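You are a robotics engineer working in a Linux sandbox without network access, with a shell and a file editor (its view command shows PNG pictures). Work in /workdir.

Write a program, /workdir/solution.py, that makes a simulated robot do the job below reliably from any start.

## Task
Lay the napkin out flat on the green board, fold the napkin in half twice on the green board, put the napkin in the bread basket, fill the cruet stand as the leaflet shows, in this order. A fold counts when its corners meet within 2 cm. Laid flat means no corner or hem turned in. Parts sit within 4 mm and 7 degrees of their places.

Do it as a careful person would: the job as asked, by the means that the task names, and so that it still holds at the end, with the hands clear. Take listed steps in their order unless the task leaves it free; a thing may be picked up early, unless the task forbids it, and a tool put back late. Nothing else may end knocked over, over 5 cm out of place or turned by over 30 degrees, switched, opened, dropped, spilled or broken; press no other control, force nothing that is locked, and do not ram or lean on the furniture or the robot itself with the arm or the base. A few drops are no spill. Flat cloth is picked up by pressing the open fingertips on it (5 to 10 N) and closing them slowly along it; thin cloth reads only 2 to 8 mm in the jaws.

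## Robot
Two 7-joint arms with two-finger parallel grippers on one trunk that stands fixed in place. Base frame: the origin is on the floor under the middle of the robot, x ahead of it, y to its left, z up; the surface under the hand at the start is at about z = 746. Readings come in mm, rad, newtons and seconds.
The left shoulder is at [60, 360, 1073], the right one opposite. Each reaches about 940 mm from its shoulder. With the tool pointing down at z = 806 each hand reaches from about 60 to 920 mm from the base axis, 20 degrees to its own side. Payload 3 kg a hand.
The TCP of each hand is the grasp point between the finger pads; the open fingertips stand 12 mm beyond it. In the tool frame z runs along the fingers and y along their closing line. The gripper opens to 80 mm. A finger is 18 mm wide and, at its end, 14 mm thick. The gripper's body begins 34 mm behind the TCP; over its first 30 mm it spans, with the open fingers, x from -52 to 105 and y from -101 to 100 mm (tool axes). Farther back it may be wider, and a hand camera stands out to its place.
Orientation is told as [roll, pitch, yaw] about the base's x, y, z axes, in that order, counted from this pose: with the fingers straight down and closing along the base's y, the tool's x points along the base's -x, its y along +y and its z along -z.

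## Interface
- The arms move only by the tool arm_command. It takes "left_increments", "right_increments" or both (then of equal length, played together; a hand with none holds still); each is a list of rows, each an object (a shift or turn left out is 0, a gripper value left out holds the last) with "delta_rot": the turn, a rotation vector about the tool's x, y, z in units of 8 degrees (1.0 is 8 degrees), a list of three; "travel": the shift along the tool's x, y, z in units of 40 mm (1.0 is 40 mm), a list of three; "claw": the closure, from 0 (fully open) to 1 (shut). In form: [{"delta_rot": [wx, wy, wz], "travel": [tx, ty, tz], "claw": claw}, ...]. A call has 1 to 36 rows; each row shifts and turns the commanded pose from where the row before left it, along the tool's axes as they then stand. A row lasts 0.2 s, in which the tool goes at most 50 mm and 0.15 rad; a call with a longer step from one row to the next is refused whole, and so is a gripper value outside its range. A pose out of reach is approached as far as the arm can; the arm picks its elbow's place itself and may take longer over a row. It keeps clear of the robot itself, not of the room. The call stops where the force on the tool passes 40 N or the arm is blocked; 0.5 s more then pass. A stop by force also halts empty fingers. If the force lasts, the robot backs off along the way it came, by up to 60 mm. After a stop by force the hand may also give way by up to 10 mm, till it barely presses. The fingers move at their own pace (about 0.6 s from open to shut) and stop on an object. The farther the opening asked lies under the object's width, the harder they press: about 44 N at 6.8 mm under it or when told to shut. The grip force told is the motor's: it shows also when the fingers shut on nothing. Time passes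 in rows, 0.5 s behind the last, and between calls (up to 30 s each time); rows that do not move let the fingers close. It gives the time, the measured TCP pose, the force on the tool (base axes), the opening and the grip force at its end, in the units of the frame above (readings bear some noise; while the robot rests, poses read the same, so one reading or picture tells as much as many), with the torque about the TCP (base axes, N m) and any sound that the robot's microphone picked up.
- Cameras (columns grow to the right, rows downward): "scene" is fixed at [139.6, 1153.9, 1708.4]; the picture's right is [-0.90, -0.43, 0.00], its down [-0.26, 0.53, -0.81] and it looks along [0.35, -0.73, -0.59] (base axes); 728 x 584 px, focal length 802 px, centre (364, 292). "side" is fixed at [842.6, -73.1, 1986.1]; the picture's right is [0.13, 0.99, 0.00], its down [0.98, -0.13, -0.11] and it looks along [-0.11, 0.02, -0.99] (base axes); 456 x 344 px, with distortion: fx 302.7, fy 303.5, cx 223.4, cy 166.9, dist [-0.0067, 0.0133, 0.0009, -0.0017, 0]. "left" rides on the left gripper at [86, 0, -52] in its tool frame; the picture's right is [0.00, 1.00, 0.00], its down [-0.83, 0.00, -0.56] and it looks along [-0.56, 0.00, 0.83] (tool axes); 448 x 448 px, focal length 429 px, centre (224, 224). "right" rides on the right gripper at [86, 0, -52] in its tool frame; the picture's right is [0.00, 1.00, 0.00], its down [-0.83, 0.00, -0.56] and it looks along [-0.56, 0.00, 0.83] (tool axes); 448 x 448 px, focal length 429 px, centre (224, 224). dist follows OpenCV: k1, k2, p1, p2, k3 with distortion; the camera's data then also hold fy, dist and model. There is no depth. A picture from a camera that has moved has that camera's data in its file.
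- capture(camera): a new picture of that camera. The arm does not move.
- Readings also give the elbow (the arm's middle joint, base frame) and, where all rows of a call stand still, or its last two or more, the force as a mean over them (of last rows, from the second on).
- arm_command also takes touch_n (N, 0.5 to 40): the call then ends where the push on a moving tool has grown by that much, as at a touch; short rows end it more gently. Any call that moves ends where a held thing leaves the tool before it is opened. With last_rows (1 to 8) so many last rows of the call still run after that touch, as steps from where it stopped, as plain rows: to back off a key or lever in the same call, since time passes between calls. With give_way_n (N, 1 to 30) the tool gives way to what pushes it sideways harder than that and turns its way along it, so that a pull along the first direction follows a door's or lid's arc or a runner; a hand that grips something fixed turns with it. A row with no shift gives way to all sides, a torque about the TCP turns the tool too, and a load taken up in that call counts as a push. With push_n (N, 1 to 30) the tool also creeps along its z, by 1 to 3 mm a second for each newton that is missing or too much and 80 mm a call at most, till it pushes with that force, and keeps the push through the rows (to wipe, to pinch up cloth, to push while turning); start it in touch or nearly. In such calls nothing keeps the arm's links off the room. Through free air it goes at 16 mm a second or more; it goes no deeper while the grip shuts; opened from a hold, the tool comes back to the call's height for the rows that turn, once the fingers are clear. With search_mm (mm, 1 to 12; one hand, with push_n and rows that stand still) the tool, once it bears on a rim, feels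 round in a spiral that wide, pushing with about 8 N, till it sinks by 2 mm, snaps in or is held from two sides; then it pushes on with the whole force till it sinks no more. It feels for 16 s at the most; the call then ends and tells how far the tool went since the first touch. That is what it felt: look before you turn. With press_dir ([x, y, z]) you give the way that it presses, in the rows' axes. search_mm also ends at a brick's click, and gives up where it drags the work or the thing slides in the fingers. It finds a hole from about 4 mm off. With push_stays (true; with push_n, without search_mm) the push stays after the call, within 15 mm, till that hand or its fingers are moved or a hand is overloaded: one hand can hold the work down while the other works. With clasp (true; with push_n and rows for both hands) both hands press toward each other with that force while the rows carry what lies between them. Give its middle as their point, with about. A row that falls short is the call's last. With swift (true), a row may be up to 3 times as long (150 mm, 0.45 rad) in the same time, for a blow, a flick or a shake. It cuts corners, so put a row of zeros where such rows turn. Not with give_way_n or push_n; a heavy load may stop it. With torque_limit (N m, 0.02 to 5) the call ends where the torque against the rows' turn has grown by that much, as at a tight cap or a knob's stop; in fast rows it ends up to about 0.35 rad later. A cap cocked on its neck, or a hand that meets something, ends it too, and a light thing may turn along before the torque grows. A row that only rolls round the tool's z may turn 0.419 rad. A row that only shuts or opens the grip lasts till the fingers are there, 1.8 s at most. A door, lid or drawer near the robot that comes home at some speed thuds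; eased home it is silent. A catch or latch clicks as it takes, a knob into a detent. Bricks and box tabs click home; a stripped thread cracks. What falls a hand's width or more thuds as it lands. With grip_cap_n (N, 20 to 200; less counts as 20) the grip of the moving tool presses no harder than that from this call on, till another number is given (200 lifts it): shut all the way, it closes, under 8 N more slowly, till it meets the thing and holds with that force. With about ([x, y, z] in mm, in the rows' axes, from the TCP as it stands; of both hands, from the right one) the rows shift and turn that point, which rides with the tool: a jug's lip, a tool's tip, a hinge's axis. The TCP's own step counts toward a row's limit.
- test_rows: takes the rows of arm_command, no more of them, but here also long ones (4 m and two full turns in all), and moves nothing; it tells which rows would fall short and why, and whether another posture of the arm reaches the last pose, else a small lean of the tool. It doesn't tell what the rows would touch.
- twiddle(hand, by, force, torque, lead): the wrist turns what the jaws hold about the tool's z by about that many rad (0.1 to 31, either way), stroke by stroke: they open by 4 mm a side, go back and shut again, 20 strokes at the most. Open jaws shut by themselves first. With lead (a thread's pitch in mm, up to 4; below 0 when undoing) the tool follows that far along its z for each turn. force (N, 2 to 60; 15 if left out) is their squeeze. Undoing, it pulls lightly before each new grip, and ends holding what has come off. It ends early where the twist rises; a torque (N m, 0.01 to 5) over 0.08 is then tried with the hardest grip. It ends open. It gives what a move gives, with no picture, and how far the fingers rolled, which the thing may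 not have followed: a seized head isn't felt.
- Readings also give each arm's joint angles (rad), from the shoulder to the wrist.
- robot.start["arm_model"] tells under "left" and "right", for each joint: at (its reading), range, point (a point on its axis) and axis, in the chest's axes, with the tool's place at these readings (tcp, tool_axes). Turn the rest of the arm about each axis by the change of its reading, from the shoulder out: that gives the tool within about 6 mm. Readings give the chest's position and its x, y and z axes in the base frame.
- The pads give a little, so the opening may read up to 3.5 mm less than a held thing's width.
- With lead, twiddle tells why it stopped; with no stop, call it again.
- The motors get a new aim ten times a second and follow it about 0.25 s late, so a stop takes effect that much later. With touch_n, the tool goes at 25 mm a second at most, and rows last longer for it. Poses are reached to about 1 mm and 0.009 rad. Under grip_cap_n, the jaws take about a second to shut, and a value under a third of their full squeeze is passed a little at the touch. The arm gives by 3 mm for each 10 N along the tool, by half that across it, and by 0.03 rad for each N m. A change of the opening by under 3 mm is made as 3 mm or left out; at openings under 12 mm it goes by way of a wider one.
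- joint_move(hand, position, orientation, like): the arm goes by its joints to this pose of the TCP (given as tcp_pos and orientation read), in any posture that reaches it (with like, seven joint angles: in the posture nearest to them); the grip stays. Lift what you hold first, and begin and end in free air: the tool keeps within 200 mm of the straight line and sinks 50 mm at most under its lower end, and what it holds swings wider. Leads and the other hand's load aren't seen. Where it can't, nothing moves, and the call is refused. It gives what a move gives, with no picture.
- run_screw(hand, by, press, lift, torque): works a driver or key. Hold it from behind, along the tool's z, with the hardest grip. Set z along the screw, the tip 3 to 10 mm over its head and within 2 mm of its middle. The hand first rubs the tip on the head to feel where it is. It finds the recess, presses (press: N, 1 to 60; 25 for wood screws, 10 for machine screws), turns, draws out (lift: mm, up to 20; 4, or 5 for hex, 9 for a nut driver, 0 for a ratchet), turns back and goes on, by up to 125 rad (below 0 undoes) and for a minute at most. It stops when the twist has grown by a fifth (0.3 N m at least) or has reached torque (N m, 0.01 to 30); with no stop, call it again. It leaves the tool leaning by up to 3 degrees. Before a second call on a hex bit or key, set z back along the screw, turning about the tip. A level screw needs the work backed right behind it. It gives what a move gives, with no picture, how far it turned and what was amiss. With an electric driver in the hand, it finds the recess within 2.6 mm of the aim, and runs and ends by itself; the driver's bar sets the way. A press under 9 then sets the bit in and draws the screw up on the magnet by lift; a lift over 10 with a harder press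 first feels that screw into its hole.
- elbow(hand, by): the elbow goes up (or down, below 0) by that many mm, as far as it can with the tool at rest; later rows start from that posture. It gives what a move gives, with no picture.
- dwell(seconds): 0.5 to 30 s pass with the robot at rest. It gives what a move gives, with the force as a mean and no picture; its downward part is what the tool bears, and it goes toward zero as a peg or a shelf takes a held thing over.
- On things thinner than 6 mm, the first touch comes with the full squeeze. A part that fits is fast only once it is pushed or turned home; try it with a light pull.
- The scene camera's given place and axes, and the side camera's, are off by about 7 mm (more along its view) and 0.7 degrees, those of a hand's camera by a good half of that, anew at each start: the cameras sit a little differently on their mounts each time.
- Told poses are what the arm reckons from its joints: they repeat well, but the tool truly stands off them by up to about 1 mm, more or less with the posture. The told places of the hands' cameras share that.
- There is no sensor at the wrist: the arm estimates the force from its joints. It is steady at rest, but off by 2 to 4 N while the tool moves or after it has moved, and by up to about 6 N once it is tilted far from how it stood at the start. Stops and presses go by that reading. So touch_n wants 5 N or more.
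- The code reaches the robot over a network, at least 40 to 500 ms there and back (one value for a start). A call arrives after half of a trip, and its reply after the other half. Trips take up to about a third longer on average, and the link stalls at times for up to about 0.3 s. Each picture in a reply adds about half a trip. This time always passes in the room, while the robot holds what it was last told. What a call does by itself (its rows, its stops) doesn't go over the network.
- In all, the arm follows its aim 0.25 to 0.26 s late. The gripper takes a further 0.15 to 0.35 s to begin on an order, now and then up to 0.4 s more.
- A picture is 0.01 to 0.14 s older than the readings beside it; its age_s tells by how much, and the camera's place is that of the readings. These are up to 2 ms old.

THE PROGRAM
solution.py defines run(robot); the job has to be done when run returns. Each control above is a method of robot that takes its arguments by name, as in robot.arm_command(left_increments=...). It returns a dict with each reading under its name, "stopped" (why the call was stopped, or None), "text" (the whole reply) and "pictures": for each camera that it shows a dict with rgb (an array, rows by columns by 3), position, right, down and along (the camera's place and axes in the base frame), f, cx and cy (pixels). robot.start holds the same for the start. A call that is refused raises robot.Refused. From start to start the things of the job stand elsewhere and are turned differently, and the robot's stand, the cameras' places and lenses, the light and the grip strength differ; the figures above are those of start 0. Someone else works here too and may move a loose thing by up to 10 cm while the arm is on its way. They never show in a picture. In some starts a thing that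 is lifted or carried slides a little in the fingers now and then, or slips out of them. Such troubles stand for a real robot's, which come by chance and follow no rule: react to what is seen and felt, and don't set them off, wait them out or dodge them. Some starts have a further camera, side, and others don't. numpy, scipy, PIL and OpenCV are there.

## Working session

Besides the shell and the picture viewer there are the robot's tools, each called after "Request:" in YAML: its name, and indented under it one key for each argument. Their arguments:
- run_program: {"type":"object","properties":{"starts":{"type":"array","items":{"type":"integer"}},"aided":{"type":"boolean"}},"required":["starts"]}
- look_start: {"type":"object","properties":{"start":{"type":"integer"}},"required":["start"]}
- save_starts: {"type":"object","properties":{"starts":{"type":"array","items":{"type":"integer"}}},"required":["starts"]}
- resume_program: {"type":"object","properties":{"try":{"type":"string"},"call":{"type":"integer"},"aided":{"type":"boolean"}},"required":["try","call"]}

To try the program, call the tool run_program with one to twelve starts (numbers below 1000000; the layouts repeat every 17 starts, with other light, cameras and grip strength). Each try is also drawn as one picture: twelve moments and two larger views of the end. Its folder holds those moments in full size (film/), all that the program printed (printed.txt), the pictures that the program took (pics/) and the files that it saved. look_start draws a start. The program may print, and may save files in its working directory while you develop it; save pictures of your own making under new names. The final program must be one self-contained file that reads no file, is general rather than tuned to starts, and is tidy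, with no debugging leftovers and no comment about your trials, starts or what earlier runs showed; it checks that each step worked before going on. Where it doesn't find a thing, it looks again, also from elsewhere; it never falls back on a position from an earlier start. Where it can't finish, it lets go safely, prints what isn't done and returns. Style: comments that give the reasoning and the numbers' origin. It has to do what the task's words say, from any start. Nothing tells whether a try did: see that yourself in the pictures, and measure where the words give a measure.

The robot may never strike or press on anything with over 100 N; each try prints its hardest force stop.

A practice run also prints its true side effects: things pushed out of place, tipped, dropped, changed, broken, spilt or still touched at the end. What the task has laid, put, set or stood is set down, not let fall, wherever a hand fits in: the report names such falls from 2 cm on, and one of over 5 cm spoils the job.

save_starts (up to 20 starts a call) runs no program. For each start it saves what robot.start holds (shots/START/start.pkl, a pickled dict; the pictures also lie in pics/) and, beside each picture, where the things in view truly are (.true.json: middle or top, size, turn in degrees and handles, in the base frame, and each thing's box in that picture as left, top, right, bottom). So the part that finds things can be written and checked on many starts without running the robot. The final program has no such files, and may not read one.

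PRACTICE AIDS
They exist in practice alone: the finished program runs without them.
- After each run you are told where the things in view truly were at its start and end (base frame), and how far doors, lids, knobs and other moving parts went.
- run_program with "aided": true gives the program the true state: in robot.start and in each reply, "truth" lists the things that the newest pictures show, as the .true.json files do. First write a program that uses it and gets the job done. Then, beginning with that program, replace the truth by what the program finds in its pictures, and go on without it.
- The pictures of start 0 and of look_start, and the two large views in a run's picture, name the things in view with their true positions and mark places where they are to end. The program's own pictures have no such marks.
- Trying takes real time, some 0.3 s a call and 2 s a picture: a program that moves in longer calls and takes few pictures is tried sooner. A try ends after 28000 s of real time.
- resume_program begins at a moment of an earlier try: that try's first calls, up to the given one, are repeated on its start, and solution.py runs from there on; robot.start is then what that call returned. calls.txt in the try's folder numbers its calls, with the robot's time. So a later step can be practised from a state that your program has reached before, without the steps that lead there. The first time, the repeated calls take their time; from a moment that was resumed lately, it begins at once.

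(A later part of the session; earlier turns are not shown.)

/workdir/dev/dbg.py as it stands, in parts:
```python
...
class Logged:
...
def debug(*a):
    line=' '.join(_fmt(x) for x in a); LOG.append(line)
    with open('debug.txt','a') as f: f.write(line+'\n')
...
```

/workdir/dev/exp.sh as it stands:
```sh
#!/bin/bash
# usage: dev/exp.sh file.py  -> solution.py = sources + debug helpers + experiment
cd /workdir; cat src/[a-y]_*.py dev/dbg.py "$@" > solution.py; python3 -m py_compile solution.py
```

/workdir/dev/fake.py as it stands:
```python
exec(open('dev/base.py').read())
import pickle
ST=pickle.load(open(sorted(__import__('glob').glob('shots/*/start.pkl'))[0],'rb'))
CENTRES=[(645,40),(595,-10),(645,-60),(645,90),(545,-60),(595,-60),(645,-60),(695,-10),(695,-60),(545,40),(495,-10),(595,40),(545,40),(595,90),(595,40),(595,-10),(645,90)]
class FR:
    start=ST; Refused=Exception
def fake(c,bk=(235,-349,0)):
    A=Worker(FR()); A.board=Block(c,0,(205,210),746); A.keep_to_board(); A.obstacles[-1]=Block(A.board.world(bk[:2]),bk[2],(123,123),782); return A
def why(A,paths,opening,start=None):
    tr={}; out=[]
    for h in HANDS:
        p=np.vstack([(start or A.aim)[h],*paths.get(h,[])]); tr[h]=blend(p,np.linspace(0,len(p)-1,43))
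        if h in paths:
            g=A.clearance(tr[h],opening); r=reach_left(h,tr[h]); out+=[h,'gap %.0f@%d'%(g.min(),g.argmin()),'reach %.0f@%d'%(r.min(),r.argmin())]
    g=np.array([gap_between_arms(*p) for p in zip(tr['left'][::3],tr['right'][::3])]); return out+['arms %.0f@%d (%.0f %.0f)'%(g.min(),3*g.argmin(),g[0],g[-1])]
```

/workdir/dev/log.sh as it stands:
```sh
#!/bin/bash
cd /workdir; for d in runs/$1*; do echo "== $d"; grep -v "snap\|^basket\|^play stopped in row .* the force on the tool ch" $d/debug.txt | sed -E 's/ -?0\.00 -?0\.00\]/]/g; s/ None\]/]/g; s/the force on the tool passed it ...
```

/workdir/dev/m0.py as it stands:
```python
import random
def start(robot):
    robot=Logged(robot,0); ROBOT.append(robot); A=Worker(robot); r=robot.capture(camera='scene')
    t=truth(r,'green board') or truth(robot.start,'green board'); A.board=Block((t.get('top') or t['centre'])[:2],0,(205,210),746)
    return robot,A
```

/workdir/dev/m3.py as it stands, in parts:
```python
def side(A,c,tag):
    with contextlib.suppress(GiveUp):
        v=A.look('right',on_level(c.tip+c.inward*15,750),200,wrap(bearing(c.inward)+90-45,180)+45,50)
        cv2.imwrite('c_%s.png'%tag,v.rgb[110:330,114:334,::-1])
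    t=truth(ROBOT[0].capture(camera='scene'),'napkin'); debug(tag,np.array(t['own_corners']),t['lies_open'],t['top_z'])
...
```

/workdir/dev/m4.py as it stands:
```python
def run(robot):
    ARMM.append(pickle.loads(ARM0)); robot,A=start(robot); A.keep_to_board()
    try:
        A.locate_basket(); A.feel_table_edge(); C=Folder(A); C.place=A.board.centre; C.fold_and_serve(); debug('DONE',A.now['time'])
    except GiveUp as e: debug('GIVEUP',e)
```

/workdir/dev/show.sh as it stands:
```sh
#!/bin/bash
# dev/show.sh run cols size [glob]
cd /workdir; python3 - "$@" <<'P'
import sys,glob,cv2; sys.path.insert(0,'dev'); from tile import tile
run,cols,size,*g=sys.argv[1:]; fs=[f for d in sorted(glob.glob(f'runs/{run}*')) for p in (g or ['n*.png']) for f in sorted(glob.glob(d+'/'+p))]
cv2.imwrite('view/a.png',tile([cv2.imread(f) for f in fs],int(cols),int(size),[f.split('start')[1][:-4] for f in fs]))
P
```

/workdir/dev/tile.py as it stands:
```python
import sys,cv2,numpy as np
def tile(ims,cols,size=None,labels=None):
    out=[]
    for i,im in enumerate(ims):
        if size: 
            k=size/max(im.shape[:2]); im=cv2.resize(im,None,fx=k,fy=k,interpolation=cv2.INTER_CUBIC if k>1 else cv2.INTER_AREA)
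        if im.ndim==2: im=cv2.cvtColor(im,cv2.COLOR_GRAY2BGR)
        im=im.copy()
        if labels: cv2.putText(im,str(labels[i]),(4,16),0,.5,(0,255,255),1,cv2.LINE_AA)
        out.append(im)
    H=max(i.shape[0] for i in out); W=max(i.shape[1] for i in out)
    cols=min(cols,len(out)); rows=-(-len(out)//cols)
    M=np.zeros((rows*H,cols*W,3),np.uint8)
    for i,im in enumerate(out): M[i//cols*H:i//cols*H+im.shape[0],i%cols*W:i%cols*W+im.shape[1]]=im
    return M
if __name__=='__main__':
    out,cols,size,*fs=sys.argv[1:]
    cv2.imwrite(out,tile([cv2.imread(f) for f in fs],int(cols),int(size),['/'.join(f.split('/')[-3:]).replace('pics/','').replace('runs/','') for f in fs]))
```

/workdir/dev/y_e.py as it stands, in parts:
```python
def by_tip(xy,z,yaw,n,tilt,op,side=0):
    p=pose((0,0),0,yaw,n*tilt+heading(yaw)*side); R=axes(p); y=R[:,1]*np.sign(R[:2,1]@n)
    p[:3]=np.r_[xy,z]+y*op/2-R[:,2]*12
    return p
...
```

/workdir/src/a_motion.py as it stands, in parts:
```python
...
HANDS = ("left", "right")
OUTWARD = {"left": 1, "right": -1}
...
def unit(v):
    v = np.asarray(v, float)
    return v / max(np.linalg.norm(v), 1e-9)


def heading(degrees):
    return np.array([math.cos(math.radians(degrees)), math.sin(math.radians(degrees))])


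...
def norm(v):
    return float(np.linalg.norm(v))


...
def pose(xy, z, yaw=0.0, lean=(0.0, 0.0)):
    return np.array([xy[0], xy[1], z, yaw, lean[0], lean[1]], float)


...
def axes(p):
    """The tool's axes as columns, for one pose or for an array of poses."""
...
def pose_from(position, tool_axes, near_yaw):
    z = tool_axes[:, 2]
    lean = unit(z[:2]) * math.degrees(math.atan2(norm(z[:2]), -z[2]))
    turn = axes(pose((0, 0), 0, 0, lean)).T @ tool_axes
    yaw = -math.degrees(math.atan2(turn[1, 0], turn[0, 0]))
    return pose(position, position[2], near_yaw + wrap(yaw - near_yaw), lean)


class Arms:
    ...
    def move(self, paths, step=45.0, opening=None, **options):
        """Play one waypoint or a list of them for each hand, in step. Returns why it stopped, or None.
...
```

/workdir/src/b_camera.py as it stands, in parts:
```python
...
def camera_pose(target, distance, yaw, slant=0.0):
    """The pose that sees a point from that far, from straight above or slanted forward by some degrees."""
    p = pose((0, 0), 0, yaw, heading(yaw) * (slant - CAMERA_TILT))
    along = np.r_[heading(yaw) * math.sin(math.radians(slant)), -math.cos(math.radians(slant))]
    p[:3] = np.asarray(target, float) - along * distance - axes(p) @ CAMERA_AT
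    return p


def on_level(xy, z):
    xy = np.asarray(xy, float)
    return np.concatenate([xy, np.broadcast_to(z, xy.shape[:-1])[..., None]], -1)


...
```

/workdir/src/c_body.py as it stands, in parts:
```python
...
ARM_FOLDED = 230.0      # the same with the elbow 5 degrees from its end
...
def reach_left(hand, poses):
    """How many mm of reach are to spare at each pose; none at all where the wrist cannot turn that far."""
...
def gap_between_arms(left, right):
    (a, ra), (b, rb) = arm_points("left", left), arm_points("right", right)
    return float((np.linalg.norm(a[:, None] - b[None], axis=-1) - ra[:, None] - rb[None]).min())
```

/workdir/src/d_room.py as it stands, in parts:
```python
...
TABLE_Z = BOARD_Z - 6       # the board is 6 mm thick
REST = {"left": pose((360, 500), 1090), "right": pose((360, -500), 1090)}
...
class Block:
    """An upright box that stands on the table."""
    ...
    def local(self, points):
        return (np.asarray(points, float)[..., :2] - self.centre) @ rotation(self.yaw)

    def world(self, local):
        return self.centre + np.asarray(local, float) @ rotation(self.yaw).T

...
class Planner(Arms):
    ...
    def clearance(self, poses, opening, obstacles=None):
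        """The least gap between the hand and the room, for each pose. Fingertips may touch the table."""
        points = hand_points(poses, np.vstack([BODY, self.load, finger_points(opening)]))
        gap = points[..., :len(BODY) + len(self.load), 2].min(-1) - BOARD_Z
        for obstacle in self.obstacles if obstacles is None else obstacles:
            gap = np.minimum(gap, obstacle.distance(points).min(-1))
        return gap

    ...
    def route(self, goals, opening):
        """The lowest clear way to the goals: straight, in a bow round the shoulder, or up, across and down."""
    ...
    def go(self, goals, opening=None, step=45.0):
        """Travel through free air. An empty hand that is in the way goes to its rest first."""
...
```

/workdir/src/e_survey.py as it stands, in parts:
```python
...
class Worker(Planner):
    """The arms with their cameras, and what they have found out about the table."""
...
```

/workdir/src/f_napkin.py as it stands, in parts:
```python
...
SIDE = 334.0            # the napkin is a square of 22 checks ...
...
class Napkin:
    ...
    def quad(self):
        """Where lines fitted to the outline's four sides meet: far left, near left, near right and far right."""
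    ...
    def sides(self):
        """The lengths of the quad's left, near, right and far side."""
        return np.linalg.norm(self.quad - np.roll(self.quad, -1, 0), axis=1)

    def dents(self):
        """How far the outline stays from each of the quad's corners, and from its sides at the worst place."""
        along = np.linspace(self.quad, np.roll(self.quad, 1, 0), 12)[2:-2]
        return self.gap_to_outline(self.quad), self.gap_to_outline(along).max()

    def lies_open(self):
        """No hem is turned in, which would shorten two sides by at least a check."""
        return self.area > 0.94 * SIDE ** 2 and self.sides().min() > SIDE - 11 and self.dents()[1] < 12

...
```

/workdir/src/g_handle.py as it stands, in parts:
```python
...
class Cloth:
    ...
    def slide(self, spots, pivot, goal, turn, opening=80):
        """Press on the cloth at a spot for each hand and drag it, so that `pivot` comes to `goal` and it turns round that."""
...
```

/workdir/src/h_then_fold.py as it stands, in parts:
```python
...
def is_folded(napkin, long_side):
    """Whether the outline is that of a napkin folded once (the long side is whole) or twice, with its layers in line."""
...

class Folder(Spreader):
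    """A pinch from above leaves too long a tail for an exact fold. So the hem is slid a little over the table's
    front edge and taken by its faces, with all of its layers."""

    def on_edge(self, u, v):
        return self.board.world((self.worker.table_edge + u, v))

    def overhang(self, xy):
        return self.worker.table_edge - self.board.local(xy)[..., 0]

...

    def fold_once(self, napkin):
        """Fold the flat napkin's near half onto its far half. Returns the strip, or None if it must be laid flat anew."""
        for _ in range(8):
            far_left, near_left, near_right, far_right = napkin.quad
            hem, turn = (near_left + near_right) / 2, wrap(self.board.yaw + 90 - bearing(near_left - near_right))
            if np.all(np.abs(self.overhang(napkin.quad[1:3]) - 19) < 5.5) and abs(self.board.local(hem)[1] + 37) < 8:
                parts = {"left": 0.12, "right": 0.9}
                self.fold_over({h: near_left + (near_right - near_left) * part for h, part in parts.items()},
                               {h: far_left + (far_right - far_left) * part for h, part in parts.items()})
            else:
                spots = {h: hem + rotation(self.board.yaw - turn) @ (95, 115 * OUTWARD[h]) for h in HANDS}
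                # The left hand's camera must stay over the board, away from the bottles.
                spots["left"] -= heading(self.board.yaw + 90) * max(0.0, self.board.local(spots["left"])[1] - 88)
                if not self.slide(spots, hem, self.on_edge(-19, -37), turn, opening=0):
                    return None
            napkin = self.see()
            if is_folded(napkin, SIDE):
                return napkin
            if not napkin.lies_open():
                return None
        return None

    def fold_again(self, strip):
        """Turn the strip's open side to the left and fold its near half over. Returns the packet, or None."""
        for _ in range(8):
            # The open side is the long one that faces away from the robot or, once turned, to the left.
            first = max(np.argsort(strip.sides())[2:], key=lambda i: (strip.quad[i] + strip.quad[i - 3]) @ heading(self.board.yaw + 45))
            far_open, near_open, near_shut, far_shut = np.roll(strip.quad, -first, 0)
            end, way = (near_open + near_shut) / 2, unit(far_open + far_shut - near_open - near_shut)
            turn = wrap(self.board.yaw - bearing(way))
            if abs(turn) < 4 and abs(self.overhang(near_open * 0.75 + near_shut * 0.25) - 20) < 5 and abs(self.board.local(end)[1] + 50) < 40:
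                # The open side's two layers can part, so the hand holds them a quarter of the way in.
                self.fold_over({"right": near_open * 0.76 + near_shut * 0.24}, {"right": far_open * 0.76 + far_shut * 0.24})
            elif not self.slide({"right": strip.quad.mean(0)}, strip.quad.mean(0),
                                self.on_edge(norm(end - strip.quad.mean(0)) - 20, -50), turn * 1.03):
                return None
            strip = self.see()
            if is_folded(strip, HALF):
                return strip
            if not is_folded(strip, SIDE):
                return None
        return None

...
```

Request:
resume_program:
  try: "070_start5"
  call: 85
  aided: true

```text
start 5: the program ran to its end; ended at 324 s after 43 calls; force stops 0; side effects: none; picture: runs/076_start5/film.png
truly, at the start (base frame, mm): napkin middle [533.0, -399.0, 755.0], its own corners [[599.0, -341.0, 741.0], [636.0, -435.0, 742.0], [475.0, -535.0, 741.0], [452.0, -281.0, 742.0]], 38% lying open; green board top [595.0, -60.0, 746.0], turned 90.0 degrees; bread basket top [843.0, -439.0, 745.0], turned -100.0 degrees; cruet stand middle [727.0, 287.0, 796.0], turned -85.0 degrees; oil cruet middle [497.0, 211.0, 810.0], turned 88.0 degrees; chilli oil bottle middle [605.0, 260.0, 789.0], turned 158.0 degrees; vinegar cruet middle [721.0, 442.0, 810.0], turned -142.0 degrees; salt shaker middle [466.0, 275.0, 773.0], turned 173.0 degrees; toothpick holder middle [398.0, 177.0, 771.0], turned -162.0 degrees; pepper shaker middle [563.0, 457.0, 773.0], turned -13.0 degrees; bread basket middle [843.0, -439.0, 760.0], turned -100.0 degrees
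truly, at the end (base frame, mm): napkin middle [488.0, -92.0, 745.0], its own corners [[655.0, 66.0, 749.0], [648.0, -253.0, 750.0], [339.0, -255.0, 710.0], [331.0, 62.0, 749.0]], 95% lying open; green board top [595.0, -60.0, 746.0], turned 90.0 degrees; bread basket top [843.0, -439.0, 745.0], turned -100.0 degrees; cruet stand middle [727.0, 287.0, 796.0], turned -85.0 degrees; oil cruet middle [497.0, 211.0, 810.0], turned 88.0 degrees; chilli oil bottle middle [605.0, 260.0, 789.0], turned 158.0 degrees; vinegar cruet middle [721.0, 442.0, 810.0], turned -142.0 degrees; salt shaker middle [466.0, 275.0, 773.0], turned 173.0 degrees; toothpick holder middle [398.0, 177.0, 771.0], turned -162.0 degrees; pepper shaker middle [563.0, 457.0, 773.0], turned -13.0 degrees
```

```bash
cd /workdir; dev/log.sh 076 220; dev/show.sh 076 3 420
```

```text
== runs/076_start5
edge -244 [-0.60 2.10 -0.90] stopped in row 9 (right hand): the force on the tool changed by as much as was asked; the commanded pose now lies on the row's line, as far along as the tool got
t 249 area 1.00 [] [[0.87 0] [0.79 1] [0.58] [0.51]] [[326 337 341 335] [[8.2 23.4 6.7 6.9] 2.63]]
smooth [454 82] 4 46
t 266 area 1.00 [] [[0.86 0] [0.80 1] [0.71 1] [0.56]] [[326 337 340 334] [[7.5 11.8 7.3 6.8] 1.88]]
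slide [432 -71] [332 -97] 1.53 [left right]
folded? [326 334 334 332] [6.8 9.0 9.0 7.1] 4.9 1.99
slide [339 -96] [332 -97] -0.37 [left right]
folded? [324 336 325 333] [6.5 8.9 9.1 7.4] 3.1 1.97
slide [337 -97] [332 -97] -1.11 [left right]
folded? [323 336 309 334] [6.1 9.3 8.0 7.1] 5.2 1.92
GIVEUP the napkin does not lie folded in the basket
```

View /workdir/view/a.png

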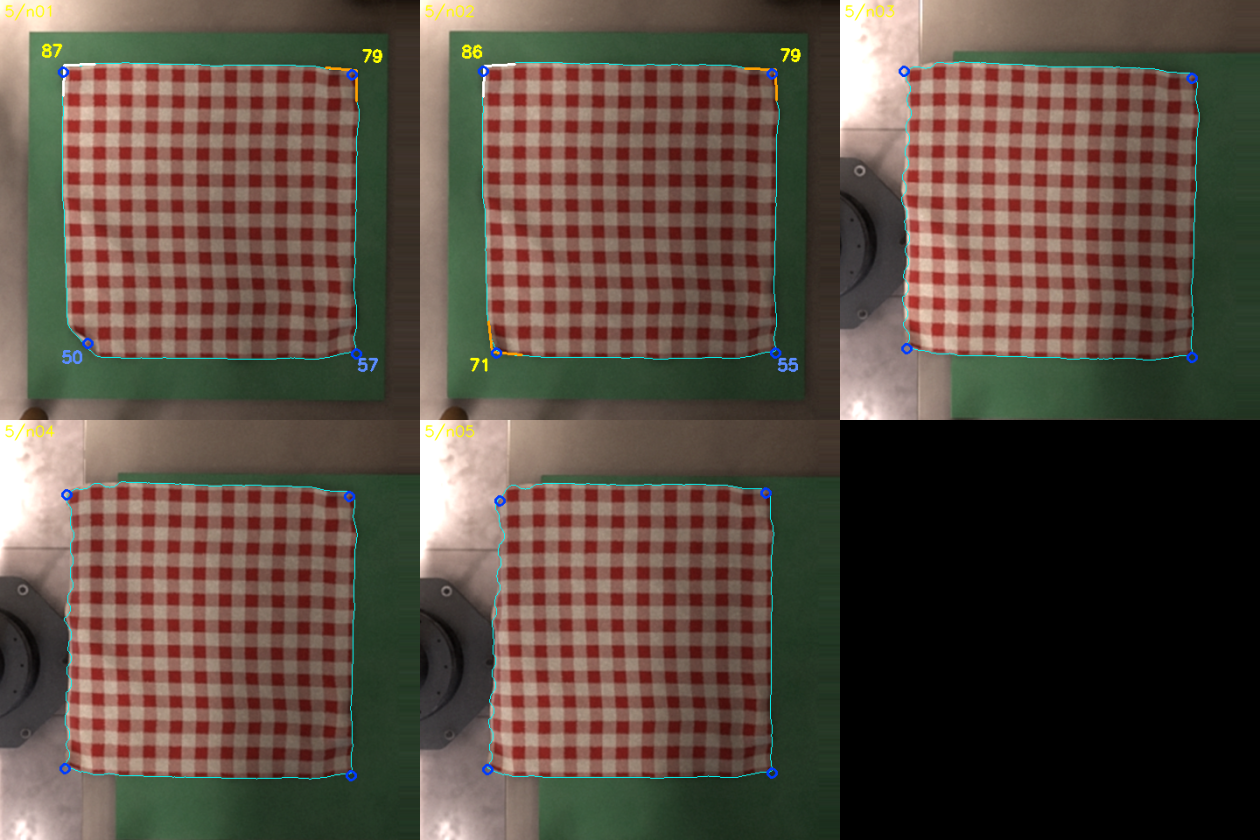

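```bash
cd /workdir; grep snap runs/076*/debug.txt; cat dev/y_z2.py dev/y24.py | cut -c1-220; ls -t dev/y*.py | head -12
```

```text
  snap 1 0.99 [[765 93 748] [760 -225 750] [431 -229 748] [461 77 763]] 763
  snap 2 0.99 [[765 93 748] [760 -225 750] [431 -229 748] [449 88 764]] 764
  snap 3 0.97 [[665 75 748] [664 -243 750] [335 -254 738] [341 63 757]] 757
  snap 4 0.95 [[659 71 748] [656 -247 750] [331 -255 728] [333 62 752]] 757
  snap 5 0.95 [[655 66 749] [648 -253 750] [339 -255 710] [331 62 749]] 756
def pair_pinch(A,C,spots):
    """parallel grippers, cameras outward, leaning apart"""
    o={'left':'right','right':'left'}; c={}
    for h in HANDS:
        e,n=spots[h]; away=unit(e-spots[o[h]][0])
        c[h]=[p for p in C.pinches(h,[(e,n,0)]) if heading(p.pose[3])@away<0]
    best=[(a.cost**2+b.cost**2,a,b) for a in c['left'] for b in c['right'] if gap_between_arms(a.pose,b.pose)>0]
    _,a,b=min(best,key=lambda x:x[0]); print('P',a.pose.round(),b.pose.round(),gap_between_arms(a.pose,b.pose))
    return {'left':a,'right':b}
def zfold2(A,C,robot,P,n,travel,hem,S,free,base=20,toe=12,lateral=0,tilt=0,corner='left'):
    t=heading(travel); side={'left':1,'right':-1}; b1=travel-90; rho=wrap(travel+180-bearing(n)); R=rotation(rho)
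    ok=C.take(P); print(ok,[A.width(h) for h in HANDS]); A.grip(HANDS,[0]*4,grip_cap_n=200); print([A.width(h) for h in HANDS]); K=S('taken')
    if max(A.width(h) for h in HANDS)>8:
        [robot.capture(camera=h) for h in HANDS]; raise SystemExit
    if not ok: raise SystemExit
    s=dict(A.aim); L=295; half=norm(s['left'][:2]-s['right'][:2])/2
    Q={h:pose(hem-t*base+side[h]*half*heading(b1),764,s[h][3]+rho,-side[h]*heading(b1)*17) for h in HANDS}
    print('Q',[Q[h].round().tolist() for h in HANDS],gap_between_arms(Q['left'],Q['right']))
    def at(d,z,k=0,j=0):
        return {h:reachable(h,Q[h]+np.r_[-t*(d-base)-side[h]*heading(b1)*2*k,z,side[h]*toe*k,-side[h]*heading(b1)*8*k+t*tilt*j]) for h in HANDS}
    A.move({h:raised(A.aim[h],25) for h in HANDS},step=15)
    play(A,[{h:s[h]+np.r_[n*L*.35,L*.75,0,0,0] for h in HANDS},{h:s[h]+np.r_[n*L*.35,L+35,0,0,0] for h in HANDS}],35)
    carry(A,at(-45,L+30,1),0); S('hang'); [robot.capture(camera=h) for h in HANDS]
    play(A,[at(-35,L+5,1),at(-5,L-15,1),at(50,L-48,1),at(130,L-105,.5),at(195,138)],20); K=S('laid')[:,:2]
    k=(K[free[0]]+K[free[1]])/2; out=side[corner]*heading(b1)
    shift=k-t*base-out*22-Q[corner][:2]; print('shift',shift)
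    for h in HANDS: Q[h][:2]+=shift
    play(A,[at(165,124),at(120,108),at(86,76),at(56,38)]); S('near'); [robot.capture(camera=h) for h in HANDS]
    play(A,[at(base+10,13,0,1),at(base,0,0,1)],10); S('down')
    spread(A,{h:-t for h in HANDS},push=6); S('open'); [robot.capture(camera=h) for h in HANDS]
    A.move({h:backed(A.aim[h],45) for h in HANDS},step=25)
    return k
def run(robot):
    robot=Logged(robot,0); A,B=setup(robot); C=Cloth(A,B)
    def S(tag): return nap(robot.capture(camera='scene'),tag)
    def look(tag): S(tag); [robot.capture(camera='right') for _ in (0,) if tag in ('lift','closed','down')]
    basket=A.obstacles[2]; A.obstacles=A.obstacles[1:]+[Block(B.world((0,628)),0,(600,400),885)]
    r=robot.capture(camera='scene'); K=nap(r)[:,:2]; c=np.array([631.,-3.]); edge=400.; over=30; h='right'
    tip=K.mean(0); D=norm(tip-c); turn=180-bearing(tip-c); y=B.centre[1]-60
    slide(A,{h:pose(c,760,180-turn)},c,np.array([edge-over+D,y]),turn,op=80)
    K=S('dragged')[:,:2]; overview(A,robot,B)
    edge_grasp(A,look,{h:K[:,1].mean()},{h:90},edge)
    L=2*D-over+4; f=lambda x,z,t:by_tip((x,y),z,90,heading(0),t,0)
    print(A.move({h:[f(edge+5,790,35),f(edge+50,880,25),f(edge+110,746+L+55,15)]},step=20)); S('hang')
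    b=min((basket.yaw+45+90*k for k in range(4)),key=lambda a:abs(wrap(a-bearing(basket.centre-SHOULDER[h][:2])))); b=wrap(b); n=heading(b); print(b)
    g=lambda s,z,t,op=0:by_tip(basket.centre+n*s,745+z,90+b,n,t,op)
    print(A.move({h:g(D-35,L+55,35)},step=25)); S('over'); robot.capture(camera=h)
    print(A.move({h:[g(D-35,L-5,35),g(D-60,L-30,35)]},step=15)); S('touch'); robot.capture(camera=h)
    print(A.move({h:[g(D-L*.55,L*.62,30),g(D-L*.85,L*.27,18)]},step=15)); S('half'); robot.capture(camera=h)
    print(A.move({h:[g(D-L+3,16,10)]},step=10)); look('down')
    A.move({h:g(D-L-10,16,8,34)},step=4,opening=[0,34]); A.grip([h],[34]*3); S('open')
    A.move({h:raised(A.aim[h],70)},step=15); S('free')
    A.go({h:camera_pose([*basket.centre,745],380,0,15)},80); robot.capture(camera=h)
dev/y_common.py
dev/y22.py
dev/y24.py
dev/y23.py
dev/y_e.py
dev/y21.py
dev/y20.py
dev/y_s.py
dev/y19.py
dev/y18.py
dev/y16.py
dev/y_z2.py
```

```bash
cd /workdir; python3 - <<'P'
s=open('src/h_then_fold.py').read()
s=s.replace('''class Folder(Spreader):''','''def lies_as(napkin, before):
    """Whether the cloth has kept its shape, but for what droops over the table's edge."""
    return 0.93 < napkin.area / before.area < 1.04 and napkin.dents()[1] < 12


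def unbent(quad, lengths):
    """The quad with its near corners where they would lie if they did not droop, given its left and right side."""
    far_left, near_left, near_right, far_right = quad
    return np.array([far_left, far_left + unit(near_left - far_left) * lengths[0],
                     far_right + unit(near_right - far_right) * lengths[1], far_right])


class Folder(Spreader):''')
s=s.replace('''    def fold_once(self, napkin):''','''    def fold_once(self, flat):''')
s=s.replace('''        for _ in range(8):
            far_left, near_left, near_right, far_right = napkin.quad
''','''        napkin = flat
        for _ in range(8):
            far_left, near_left, near_right, far_right = unbent(napkin.quad, flat.sides()[::2])
''')
s=s.replace('''            if np.all(np.abs(self.overhang(napkin.quad[1:3]) - 19) < 5.5) and abs(self.board.local(hem)[1] + 37) < 8:''','''            debug("hem", self.overhang([near_left, near_right]), self.board.local(hem), turn)
            if np.all(np.abs(self.overhang([near_left, near_right]) - 19) < 6) and abs(self.board.local(hem)[1] + 37) < 10:''')
s=s.replace('''            if not napkin.lies_open():
                return None''','''            if not lies_as(napkin, flat):
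                return None''')
old=s[s.index('    def fold_again(self, strip):'):s.index('            end, way = (near_open')]
new='''    def fold_again(self, folded):
        """Turn the strip's open side to the left and fold its near half over. Returns the packet, or None."""
        def open_side_first(napkin):
            # The open side is the long one that faces away from the robot or, once turned, to the left.
            first = max(np.argsort(napkin.sides())[2:], key=lambda i: (napkin.quad[i] + napkin.quad[i - 3]) @ heading(self.board.yaw + 45))
            return np.roll(napkin.quad, -first, 0), np.roll(napkin.sides(), -first)

        strip = folded
        for _ in range(8):
            far_open, near_open, near_shut, far_shut = unbent(open_side_first(strip)[0], open_side_first(folded)[1][::2])
'''
s=s.replace(old,new)
s=s.replace('''            if abs(turn) < 4 and''','''            debug("end", self.overhang([near_open, near_shut]), self.board.local(end), turn)
            if abs(turn) < 4 and''')
s=s.replace('''            elif not self.slide({"right": strip.quad.mean(0)}, strip.quad.mean(0),
                                self.on_edge(norm(end - strip.quad.mean(0)) - 20, -50), turn * 1.03):
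                return None''','''            else:
                middle = (far_open + far_shut) / 4 + end / 2
                if not self.slide({"right": middle}, middle, self.on_edge(norm(end - middle) - 20, -50), turn * 1.03):
                    return None''')
s=s.replace('''            if not is_folded(strip, SIDE):''','''            if not lies_as(strip, folded):''')
open('src/h_then_fold.py','w').write(s)
P
dev/exp.sh dev/arm0.py dev/m0.py dev/m4.py
```

```text
(no output)
```

Request:
resume_program:
  try: "070_start5"
  call: 85
  aided: true

```text
start 5: the program ran to its end; ended at 407 s after 70 calls; force stops 0; side effects: none; picture: runs/077_start5/film.png
truly, at the start (base frame, mm): napkin middle [533.0, -399.0, 755.0], its own corners [[599.0, -341.0, 741.0], [636.0, -435.0, 742.0], [475.0, -535.0, 741.0], [452.0, -281.0, 742.0]], 38% lying open; green board top [595.0, -60.0, 746.0], turned 90.0 degrees; bread basket top [843.0, -439.0, 745.0], turned -100.0 degrees; cruet stand middle [727.0, 287.0, 796.0], turned -85.0 degrees; oil cruet middle [497.0, 211.0, 810.0], turned 88.0 degrees; chilli oil bottle middle [605.0, 260.0, 789.0], turned 158.0 degrees; vinegar cruet middle [721.0, 442.0, 810.0], turned -142.0 degrees; salt shaker middle [466.0, 275.0, 773.0], turned 173.0 degrees; toothpick holder middle [398.0, 177.0, 771.0], turned -162.0 degrees; pepper shaker middle [563.0, 457.0, 773.0], turned -13.0 degrees; bread basket middle [843.0, -439.0, 760.0], turned -100.0 degrees
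truly, at the end (base frame, mm): napkin middle [500.0, -86.0, 746.0], its own corners [[664.0, 76.0, 748.0], [666.0, -242.0, 750.0], [337.0, -256.0, 740.0], [340.0, 63.0, 756.0]], 97% lying open; green board top [595.0, -60.0, 746.0], turned 90.0 degrees; bread basket top [843.0, -439.0, 745.0], turned -100.0 degrees; cruet stand middle [727.0, 287.0, 796.0], turned -85.0 degrees; oil cruet middle [497.0, 211.0, 810.0], turned 88.0 degrees; chilli oil bottle middle [605.0, 260.0, 789.0], turned 158.0 degrees; vinegar cruet middle [721.0, 442.0, 810.0], turned -142.0 degrees; salt shaker middle [466.0, 275.0, 773.0], turned 173.0 degrees; toothpick holder middle [398.0, 177.0, 771.0], turned -162.0 degrees; pepper shaker middle [563.0, 457.0, 773.0], turned -13.0 degrees
```

```bash
cd /workdir; cut -c1-200 runs/077*/debug.txt; dev/show.sh 077 4 330
```

```text
basket [844 -443] -10.1 [124 124]
edge -244 [-1.10 1.80 -0.70] stopped in row 9 (right hand): the force on the tool changed by as much as was asked; the commanded pose now lies on the row's line, as far along as the tool got
  snap 1 0.99 [[765 93 748] [760 -225 750] [431 -229 748] [461 77 763]] 763
t 249 area 1.00 [] [[0.88 0] [0.80 1] [0.57 None] [0.51 None]] [[327 337 341 334] [[7.8 23.4 8.1 6.5] 2.19]]
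smooth [453 81] 6 33
  snap 2 0.99 [[765 93 748] [760 -225 750] [431 -229 748] [448 89 763]] 763
t 267 area 1.00 [] [[0.87 0] [0.79 1] [0.73 1] [0.57 None]] [[325 338 341 334] [[7.7 11.3 7.3 7.3] 1.29]]
hem [-87 -77] [-162 -10.5] 1.71
slide [433 -71] [332 -97] 1.71 [left right]
  snap 3 0.97 [[664 76 748] [666 -242 750] [337 -256 740] [340 63 756]] 758
folded? [324 337 333 331] [5.5 8.6 9.6 6.2] 4.6 1.99
hem [13.9 16.5] [-259 -37] 0.45
scoop no clear way [0.00 80]
  snap 4 0.97 [[664 76 748] [666 -242 750] [337 -256 740] [340 63 756]] 758
folded? [325 336 333 331] [6.5 8.7 9.0 7.3] 3.3 1.99
hem [14.3 16.2] [-259 -37] 0.33
scoop no clear way [0.00 80]
  snap 5 0.97 [[664 76 748] [666 -242 750] [337 -256 740] [340 63 756]] 758
folded? [325 336 334 331] [6.2 8.8 8.5 6.7] 3.6 1.99
hem [14.1 16.4] [-259 -37] 0.40
scoop no clear way [0.00 80]
  snap 6 0.97 [[664 76 748] [666 -242 750] [337 -256 740] [340 63 756]] 758
folded? [324 336 334 331] [6.5 8.8 9.2 7.3] 3.5 1.99
hem [14.2 16.5] [-259 -37] 0.39
scoop no clear way [0.00 80]
  snap 7 0.97 [[664 76 748] [666 -242 750] [337 -256 740] [340 63 756]] 758
folded? [324 336 334 332] [6.7 8.1 9.4 7.0] 4.2 1.99
hem [13.6 16.4] [-259 -37] 0.47
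scoop no clear way [0.00 80]
  snap 8 0.97 [[664 76 748] [666 -242 750] [337 -256 740] [340 63 756]] 758
folded? [324 337 333 331] [6.5 8.1 9.2 6.6] 4.4 1.99
hem [13.8 16.6] [-259 -38] 0.46
scoop no clear way [0.00 80]
  snap 9 0.97 [[664 76 748] [666 -242 750] [337 -256 740] [340 63 756]] 758
folded? [325 336 333 331] [6.0 8.8 9.2 6.7] 3.2 1.99
hem [14.4 16.8] [-260 -37] 0.40
scoop no clear way [0.00 80]
  snap 10 0.97 [[664 76 748] [666 -242 750] [337 -256 740] [340 63 756]] 758
folded? [325 336 334 331] [6.6 8.6 9.2 6.6] 4.0 1.99
GIVEUP the napkin does not lie folded in the basket
```

View /workdir/view/a.png

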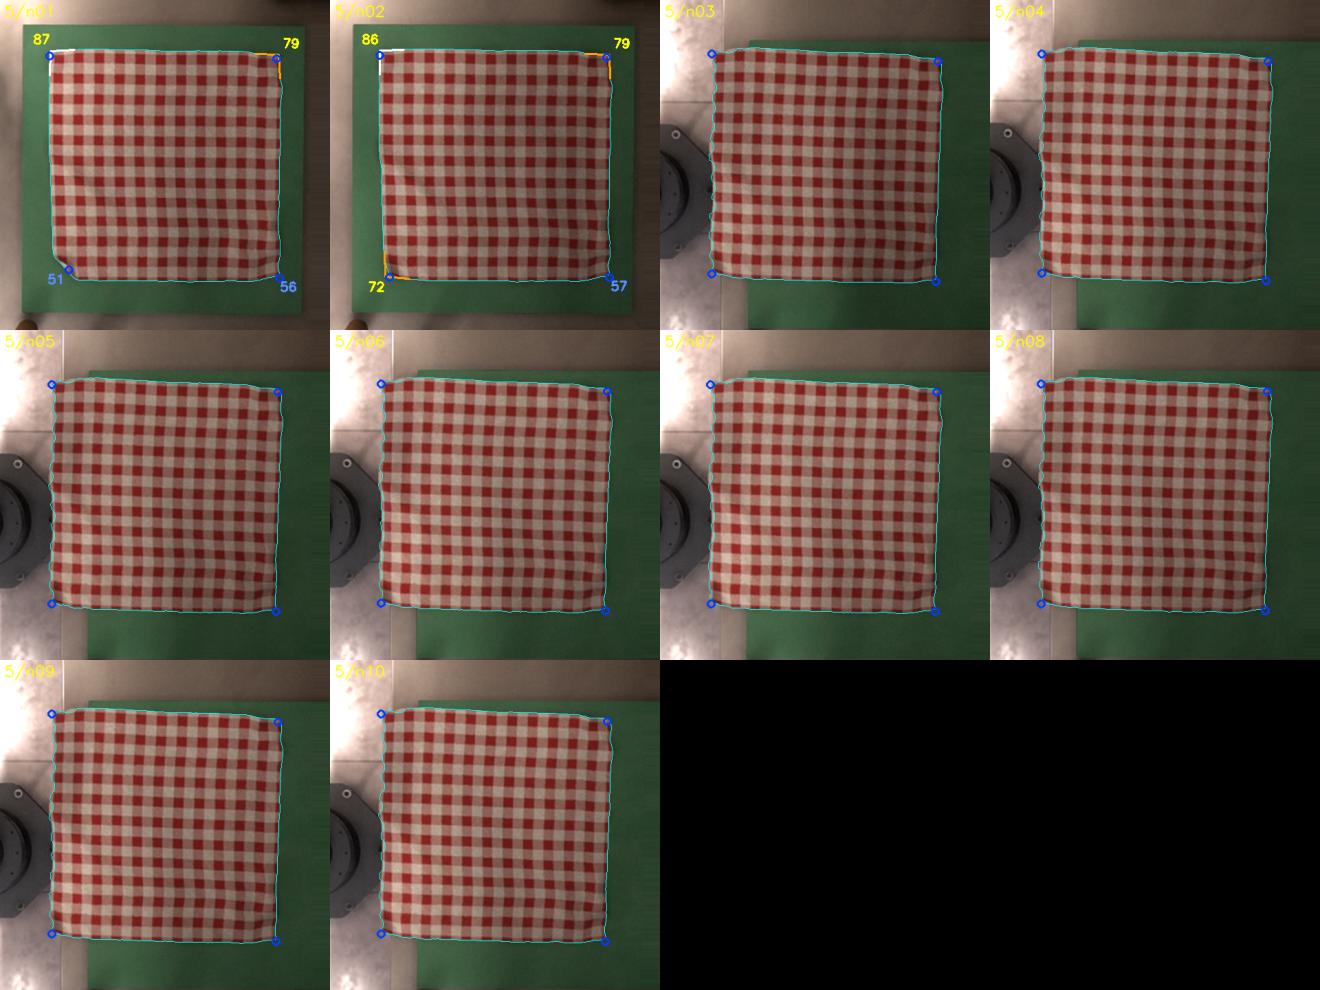

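```bash
cd /workdir; cat dev/base.py; cat > dev/f2.py <<'P'
exec(open('dev/fake.py').read())
for c in sorted(set(CENTRES)):
  A=fake(c); A.table_edge=-244; C=Folder(A); board=A.board; way=heading(0)
  for spots in ({'left':90,'right':-171},{'right':-10}):
    yaws={h:-90*OUTWARD[h] for h in spots}
    at=lambda before,high,tilt,opening=79:{h:by_tip(C.on_edge(-before,v),TABLE_Z+high,yaws[h],way*tilt,way,opening) for h,v in spots.items()}
    A.aim={'left':REST['left'].copy(),'right':camera_pose(on_level(board.world((-150,-30)),746),550,180)}
    g=at(30,30,21); r=A.route(g,79); A.aim['right']=REST['right'].copy(); r2=A.route(g,79)
    out=[]
    for st in (at(30,30,21),at(30,-19,21),at(7,-19,21),at(3,-9,29),at(3,6,35),at(3,6,35,0)):
        out.append(' '.join('%.0f/%.0f'%(reach_left(h,p),A.clearance(p,79)) for h,p in st.items())+(' g%.0f'%gap_between_arms(*st.values()) if len(st)==2 else ''))
    print(c,r is not None,r2 is not None,' | '.join(out))
P
python3 dev/f2.py; grep -n "def edge_grasp" -A22 dev/y_common.py dev/y_e.py | cut -c1-200
```

```text
import glob,json,os,sys,pickle
import numpy as np,cv2
sys.path.insert(0,'/workdir/dev')
from tile import tile
exec(''.join(open(f).read() for f in sorted(glob.glob('/workdir/src/[a-y]_*.py'))))
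def loadpic(f):
    d=json.load(open(f[:-4]+'.json')); d['rgb']=cv2.imread(f)[...,::-1].copy(); return d
def loadview(f): return View(loadpic(f))
def save(name,im): cv2.imwrite('/workdir/view/'+name+'.png',im[...,::-1] if im.ndim==3 else im)
(495, -10) False False 7/10 -67/45 g91 | 30/-4 -34/-4 g91 | 40/-4 -23/-4 g91 | 29/-5 -34/-5 g91 | 18/2 -49/2 g91 | 19/-21 -47/-21 g91
(495, -10) True True 58/45 | 77/-4 | 86/-4 | 76/-5 | 67/2 | 68/-21
(545, -60) False False 70/10 -62/45 g91 | 89/-4 -28/-4 g91 | 100/-4 -14/-4 g91 | 89/-5 -24/-5 g91 | 77/2 -38/2 g91 | 75/-21 -40/-21 g91
(545, -60) True True 38/45 | 59/-4 | 71/-4 | 59/-5 | 47/2 | 44/-21
(545, 40) False False -6/10 -7/45 g91 | 19/-4 19/-4 g91 | 32/-4 32/-4 g91 | 20/-5 20/-5 g91 | 6/2 6/2 g91 | 4/-21 3/-21 g91
(545, 40) True True 121/45 | 137/-4 | 147/-4 | 137/-5 | 127/2 | 124/-21
(595, -60) False False 96/10 -26/45 g91 | 114/-4 4/-4 g91 | 127/-4 19/-4 g91 | 114/-5 8/-5 g91 | 102/2 -5/2 g91 | 96/-21 -10/-21 g91
(595, -60) True True 66/45 | 86/-4 | 99/-4 | 87/-5 | 73/2 | 67/-21
(595, -10) False False 59/10 -4/45 g91 | 79/-4 23/-4 g91 | 93/-4 38/-4 g91 | 80/-5 26/-5 g91 | 67/2 11/2 g91 | 60/-21 5/-21 g91
(595, -10) True True 104/45 | 121/-4 | 134/-4 | 122/-5 | 109/2 | 103/-21
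(595, 40) False False 25/10 24/45 g91 | 48/-4 48/-4 g91 | 63/-4 63/-4 g91 | 50/-5 50/-5 g91 | 36/2 36/2 g91 | 30/-21 29/-21 g91
(595, 40) True True 144/45 | 160/-4 | 171/-4 | 160/-5 | 148/2 | 143/-21
(595, 90) False False -4/10 58/45 g91 | 23/-4 78/-4 g91 | 38/-4 92/-4 g91 | 26/-5 80/-5 g91 | 12/2 66/2 g91 | 6/-21 60/-21 g91
(595, 90) True True 186/45 | 200/-4 | 211/-4 | 200/-5 | 189/2 | 184/-21
(645, -60) False False 126/10 13/45 g91 | 143/-4 39/-4 g91 | 157/-4 56/-4 g91 | 144/-5 44/-5 g91 | 130/2 30/2 g91 | 121/-21 22/-21 g91
(645, -60) True True 98/45 | 116/-4 | 131/-4 | 118/-5 | 104/2 | 95/-21
(645, 40) True True 60/10 60/45 g91 | 81/-4 81/-4 g91 | 98/-4 97/-4 g91 | 84/-5 83/-5 g91 | 70/2 69/2 g91 | 60/-21 60/-21 g91
(645, 40) True True 171/45 | 186/-4 | 199/-4 | 186/-5 | 174/2 | 165/-21
(645, 90) True True 34/10 90/45 g91 | 58/-4 109/-4 g91 | 74/-4 125/-4 g91 | 61/-5 111/-5 g91 | 47/2 97/2 g91 | 38/-21 88/-21 g91
(645, 90) True True 211/45 | 224/-4 | 237/-4 | 224/-5 | 213/2 | 205/-21
(695, -60) True True 159/10 55/45 g91 | 174/-4 78/-4 g91 | 190/-4 96/-4 g91 | 176/-5 83/-5 g91 | 162/2 69/2 g91 | 151/-21 58/-21 g91
(695, -60) True True 133/45 | 150/-4 | 166/-4 | 152/-5 | 138/2 | 126/-21
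(695, -10) True True 126/10 74/45 g91 | 144/-4 95/-4 g91 | 160/-4 113/-4 g91 | 146/-5 99/-5 g91 | 132/2 84/2 g91 | 120/-21 72/-21 g91
(695, -10) True True 165/45 | 181/-4 | 196/-4 | 182/-5 | 169/2 | 157/-21
dev/y_e.py:10:def edge_grasp(A,look,Y,yaws,edge,tilt=40,op=70,deep=30,gap=3,b=0):
dev/y_e.py-11-    H=list(Y); n=heading(b)
dev/y_e.py-12-    f=lambda h,dx,z,op=op,t=tilt:by_tip((edge-gap+dx,Y[h]),740+z,yaws[h]+b,n,t,op)
dev/y_e.py-13-    print(A.go({h:f(h,-45,30) for h in H},op) or '',end=''); print(A.move({h:[f(h,-40,-deep),f(h,0,-deep)] for h in H},step=12) or '',end=''); look('under')
dev/y_e.py-14-    A.move({h:f(h,0,6) for h in H},step=6); look('lift')
dev/y_e.py-15-    A.move({h:f(h,0,6,0) for h in H},step=4,opening=[op,0]); A.grip(H,[0]*4); print('w',[A.width(h) for h in H]); look('closed')
dev/y_e.py-16-def fold_over(A,look,E,T,yaws,tail,end_tilt=-10,hz=14):
dev/y_e.py-17-    H=list(E); n={h:unit(T[h]-E[h]) for h in H}; far={h:norm(T[h]-E[h]) for h in H}
dev/y_e.py-18-    f=lambda h,d,z,op,tilt:by_tip(E[h]+n[h]*d,746+z,yaws[h]+bearing(n[h]),n[h],tilt,op)
dev/y_e.py-19-    def g(h,a,r,t=0):
dev/y_e.py-20-        R=far[h]/2-tail[h]-6
dev/y_e.py-21-        return f(h,far[h]/2+6-math.cos(math.radians(a))*R*r,10+math.sin(math.radians(a))*R*r,0,t)
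dev/y_e.py-22-    print(A.move({h:[g(h,15,1,35),g(h,35,.97,30),g(h,60,.95,20),g(h,85,.93,10),g(h,110,.88,0),g(h,135,.86,end_tilt/2),g(h,155,.9,end_tilt)] for h in H},step=18) or '',end=''); look('near
dev/y_e.py-23-    A.move({h:[f(h,far[h]-tail[h]-1,hz,0,end_tilt)] for h in H},step=8); look('down')
dev/y_e.py-24-    A.move({h:f(h,far[h]-tail[h]-1,hz,50,end_tilt*.5) for h in H},step=5,opening=[0,50]); A.grip(H,[50]*2); look('open')
dev/y_e.py-25-    A.move({h:raised(A.aim[h],50) for h in H},step=20); look('free')
```

```bash
cd /workdir; cat dev/y22.py dev/y23.py | cut -c1-260; ls runs | tail -45 | tr '\n' ' '; grep -l "" runs/0[3-4]*start10/printed.txt
```

```text
def edge_grasp(A,look,Y,yaws,edge):
    H=list(Y); n=heading(0)
    f=lambda h,dx,z,t,op=79:by_tip((edge+dx,Y[h]),740+z,yaws[h],n,t,op)
    print(A.go({h:f(h,-28,30,21) for h in H},79) or '',end=''); print(A.move({h:[f(h,-28,-19,21),f(h,-7,-19,21)] for h in H},step=10) or '',end=''); look('under')
    A.move({h:[f(h,-3,-9,29),f(h,-3,-2,34),f(h,-3,6,35)] for h in H},step=5); look('lift')
    A.move({h:f(h,-3,6,35,0) for h in H},step=4,opening=[79,0]); A.grip(H,[0]*4); print('w',[A.width(h) for h in H]); look('closed')
def run(robot):
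    robot=Logged(robot,0); A,B=setup(robot); C=Cloth(A,B)
    S=lambda tag:nap(robot.capture(camera='scene'),tag)
    def look(tag): S(tag); [robot.capture(camera=h) for h in HANDS if tag in ('under','lift','closed')]
    A.obstacles=A.obstacles[1:]+[Block(B.world((0,628)),0,(600,400),885)]
    K=S('start')[:,:2]; yaws={'left':-90,'right':90}; edge=400.; over=17
    c=(K[0]+K[1])/2; b=bearing(K[0]-K[1])-90
    slide(A,{h:pose(c+rotation(b)@(90,k*115),760,yaws[h]+b) for h,k in zip(HANDS,(1,-1))},c,np.array([edge-over,B.centre[1]]),-b,op=0)
    K=S('dragged')[:,:2]
    K[:2,0]=edge-over
    E={h:K[0]+(K[1]-K[0])*k for h,k in (('left',.1),('right',.9))}; T={h:K[3]+(K[2]-K[3])*k for h,k in (('left',.1),('right',.9))}
    edge_grasp(A,look,{h:E[h][1] for h in E},yaws,edge); fold_over(A,look,E,T,yaws,{h:over-4 for h in E})
    overview(A,robot,B)
def run(robot):
    robot=Logged(robot,0); A,B=setup(robot); C=Cloth(A,B)
    S=lambda tag:nap(robot.capture(camera='scene'),tag)
    def look(tag): S(tag); [robot.capture(camera='right') for _ in (0,) if tag in ('under','lift','closed','down')]
    A.obstacles=A.obstacles[1:]+[Block(B.world((0,628)),0,(600,400),885)]
    K=S('start')[:,:2]; edge=400.; over=20; h='right'
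    b=bearing(K[2]-K[3]); side=heading(b-90)*42
    t=K[2]+side; e=K[3]+side-heading(b)*1
    edge_grasp(A,look,{h:e[1]},{h:90},edge,b=b); fold_over(A,look,{h:e},{h:t},{h:90},{h:edge-4-e[0]})
    overview(A,robot,B); sideview(A,robot,t+(-30,50),0+20,d=240,slant=55)
060_start27 061_start20 061_start31 061_start42 061_start47 062_start35 062_start36 062_start38 062_start39 062_start40 062_start44 063_start20 063_start40 063_start42 063_start47 064_start47 065_start0 065_start8 066_start0 066_start10 066_start13 066_start8 067_start10 068_start10 068_start16 068_start2 068_start4 068_start7 068_start8 069_start2 070_start10 070_start13 070_start16 070_start27 070_start35 070_start4 070_start5 070_start8 071_start5 072_start5 073_start5 074_start5 075_start5 076_start5 077_start5 grep: runs/0[3-4]*start10/printed.txt: No such file or directory
```

```bash
cd /workdir; cat > dev/k1.py <<'P'
def tipped(xy,z,yaw,way,tilt,side,opening):
    R=Rotation.from_rotvec(np.r_[way[1],-way[0],0]*tilt,degrees=True).as_matrix()@axes(pose((0,0),0,yaw,heading(yaw)*side))
    p=pose_from(np.zeros(3),R,yaw); return by_tip(xy,z,p[3],p[4:],way,opening)
def run(robot):
    global ARM_FOLDED
    robot=Logged(robot,0); A=Worker(robot); A.obstacles=[Block((900,0),0,(440,900),900)]
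    way=heading(0)
    for ex,ys,sides in ((351,(30,-231),(0,0)),(301,(30,-231),(0,0)),(301,(30,-231),(0,-20)),(251,(80,-181),(0,0)),(251,(80,-181),(0,-20))):
        A.go(REST); 
        Y=dict(zip(HANDS,ys)); S=dict(zip(HANDS,sides))
        at=lambda u,z,t,op:{h:tipped((ex+u,Y[h]),740+z,-90*OUTWARD[h],way,t,-S[h],op) for h in HANDS}
        debug('case',ex,ys,sides)
        A.move({h:pose((400,Y[h]),1000,-90*OUTWARD[h]) for h in HANDS},45,79)
        for st in ((-30,40,10,79),(-30,-19,21,79),(-7,-19,21,79),(-3,6,35,79),(-3,6,25,0),(12,52,15,0),(40,95,5,0),(90,140,0,0)):
            g=at(*st); s=A.move(g,20,st[3])
            debug(st,[round(float(reach_left(h,g[h]))) for h in HANDS],'gap',gap_between_arms(*g.values()),'miss',[norm((A.at(h)-g[h])[:3]) for h in HANDS],A.now['right_joint angles'],(s or '')[:50])
        A.move({h:pose((400,Y[h]),1000,-90*OUTWARD[h]) for h in HANDS},45,79)
P
dev/exp.sh dev/k1.py
```

```text
(no output)
```

Request:
run_program:
  starts: [8]
  aided: true

```text
start 8: the program ran to its end; ended at 92 s after 61 calls; force stops 0; side effects: none; picture: runs/078_start8/film.png
truly, at the start (base frame, mm): napkin middle [607.0, -441.0, 756.0], its own corners [[656.0, -415.0, 741.0], [699.0, -469.0, 749.0], [631.0, -557.0, 741.0], [491.0, -367.0, 743.0]], 32% lying open; green board top [695.0, -60.0, 746.0], turned 90.0 degrees; bread basket top [930.0, -409.0, 745.0], turned -93.0 degrees; cruet stand middle [802.0, 292.0, 796.0], turned -20.0 degrees; oil cruet middle [637.0, 192.0, 810.0], turned 117.0 degrees; chilli oil bottle middle [563.0, 221.0, 789.0], turned 71.0 degrees; vinegar cruet middle [582.0, 325.0, 810.0], turned -96.0 degrees; salt shaker middle [634.0, 258.0, 773.0], turned -62.0 degrees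; toothpick holder middle [822.0, 442.0, 771.0], turned -64.0 degrees; pepper shaker middle [703.0, 167.0, 773.0], turned -72.0 degrees; cruet stand leaflet middle [1032.0, 272.0, 873.0], turned -94.0 degrees
truly, at the end (base frame, mm): napkin middle [607.0, -441.0, 756.0], its own corners [[656.0, -415.0, 741.0], [699.0, -469.0, 749.0], [631.0, -557.0, 741.0], [491.0, -367.0, 743.0]], 32% lying open; green board top [695.0, -60.0, 746.0], turned 90.0 degrees; bread basket top [930.0, -409.0, 745.0], turned -93.0 degrees; cruet stand middle [802.0, 292.0, 796.0], turned -20.0 degrees; oil cruet middle [637.0, 192.0, 810.0], turned 117.0 degrees; chilli oil bottle middle [563.0, 221.0, 789.0], turned 71.0 degrees; vinegar cruet middle [582.0, 325.0, 810.0], turned -96.0 degrees; salt shaker middle [634.0, 258.0, 773.0], turned -62.0 degrees; toothpick holder middle [822.0, 442.0, 771.0], turned -64.0 degrees; pepper shaker middle [703.0, 167.0, 773.0], turned -72.0 degrees
```

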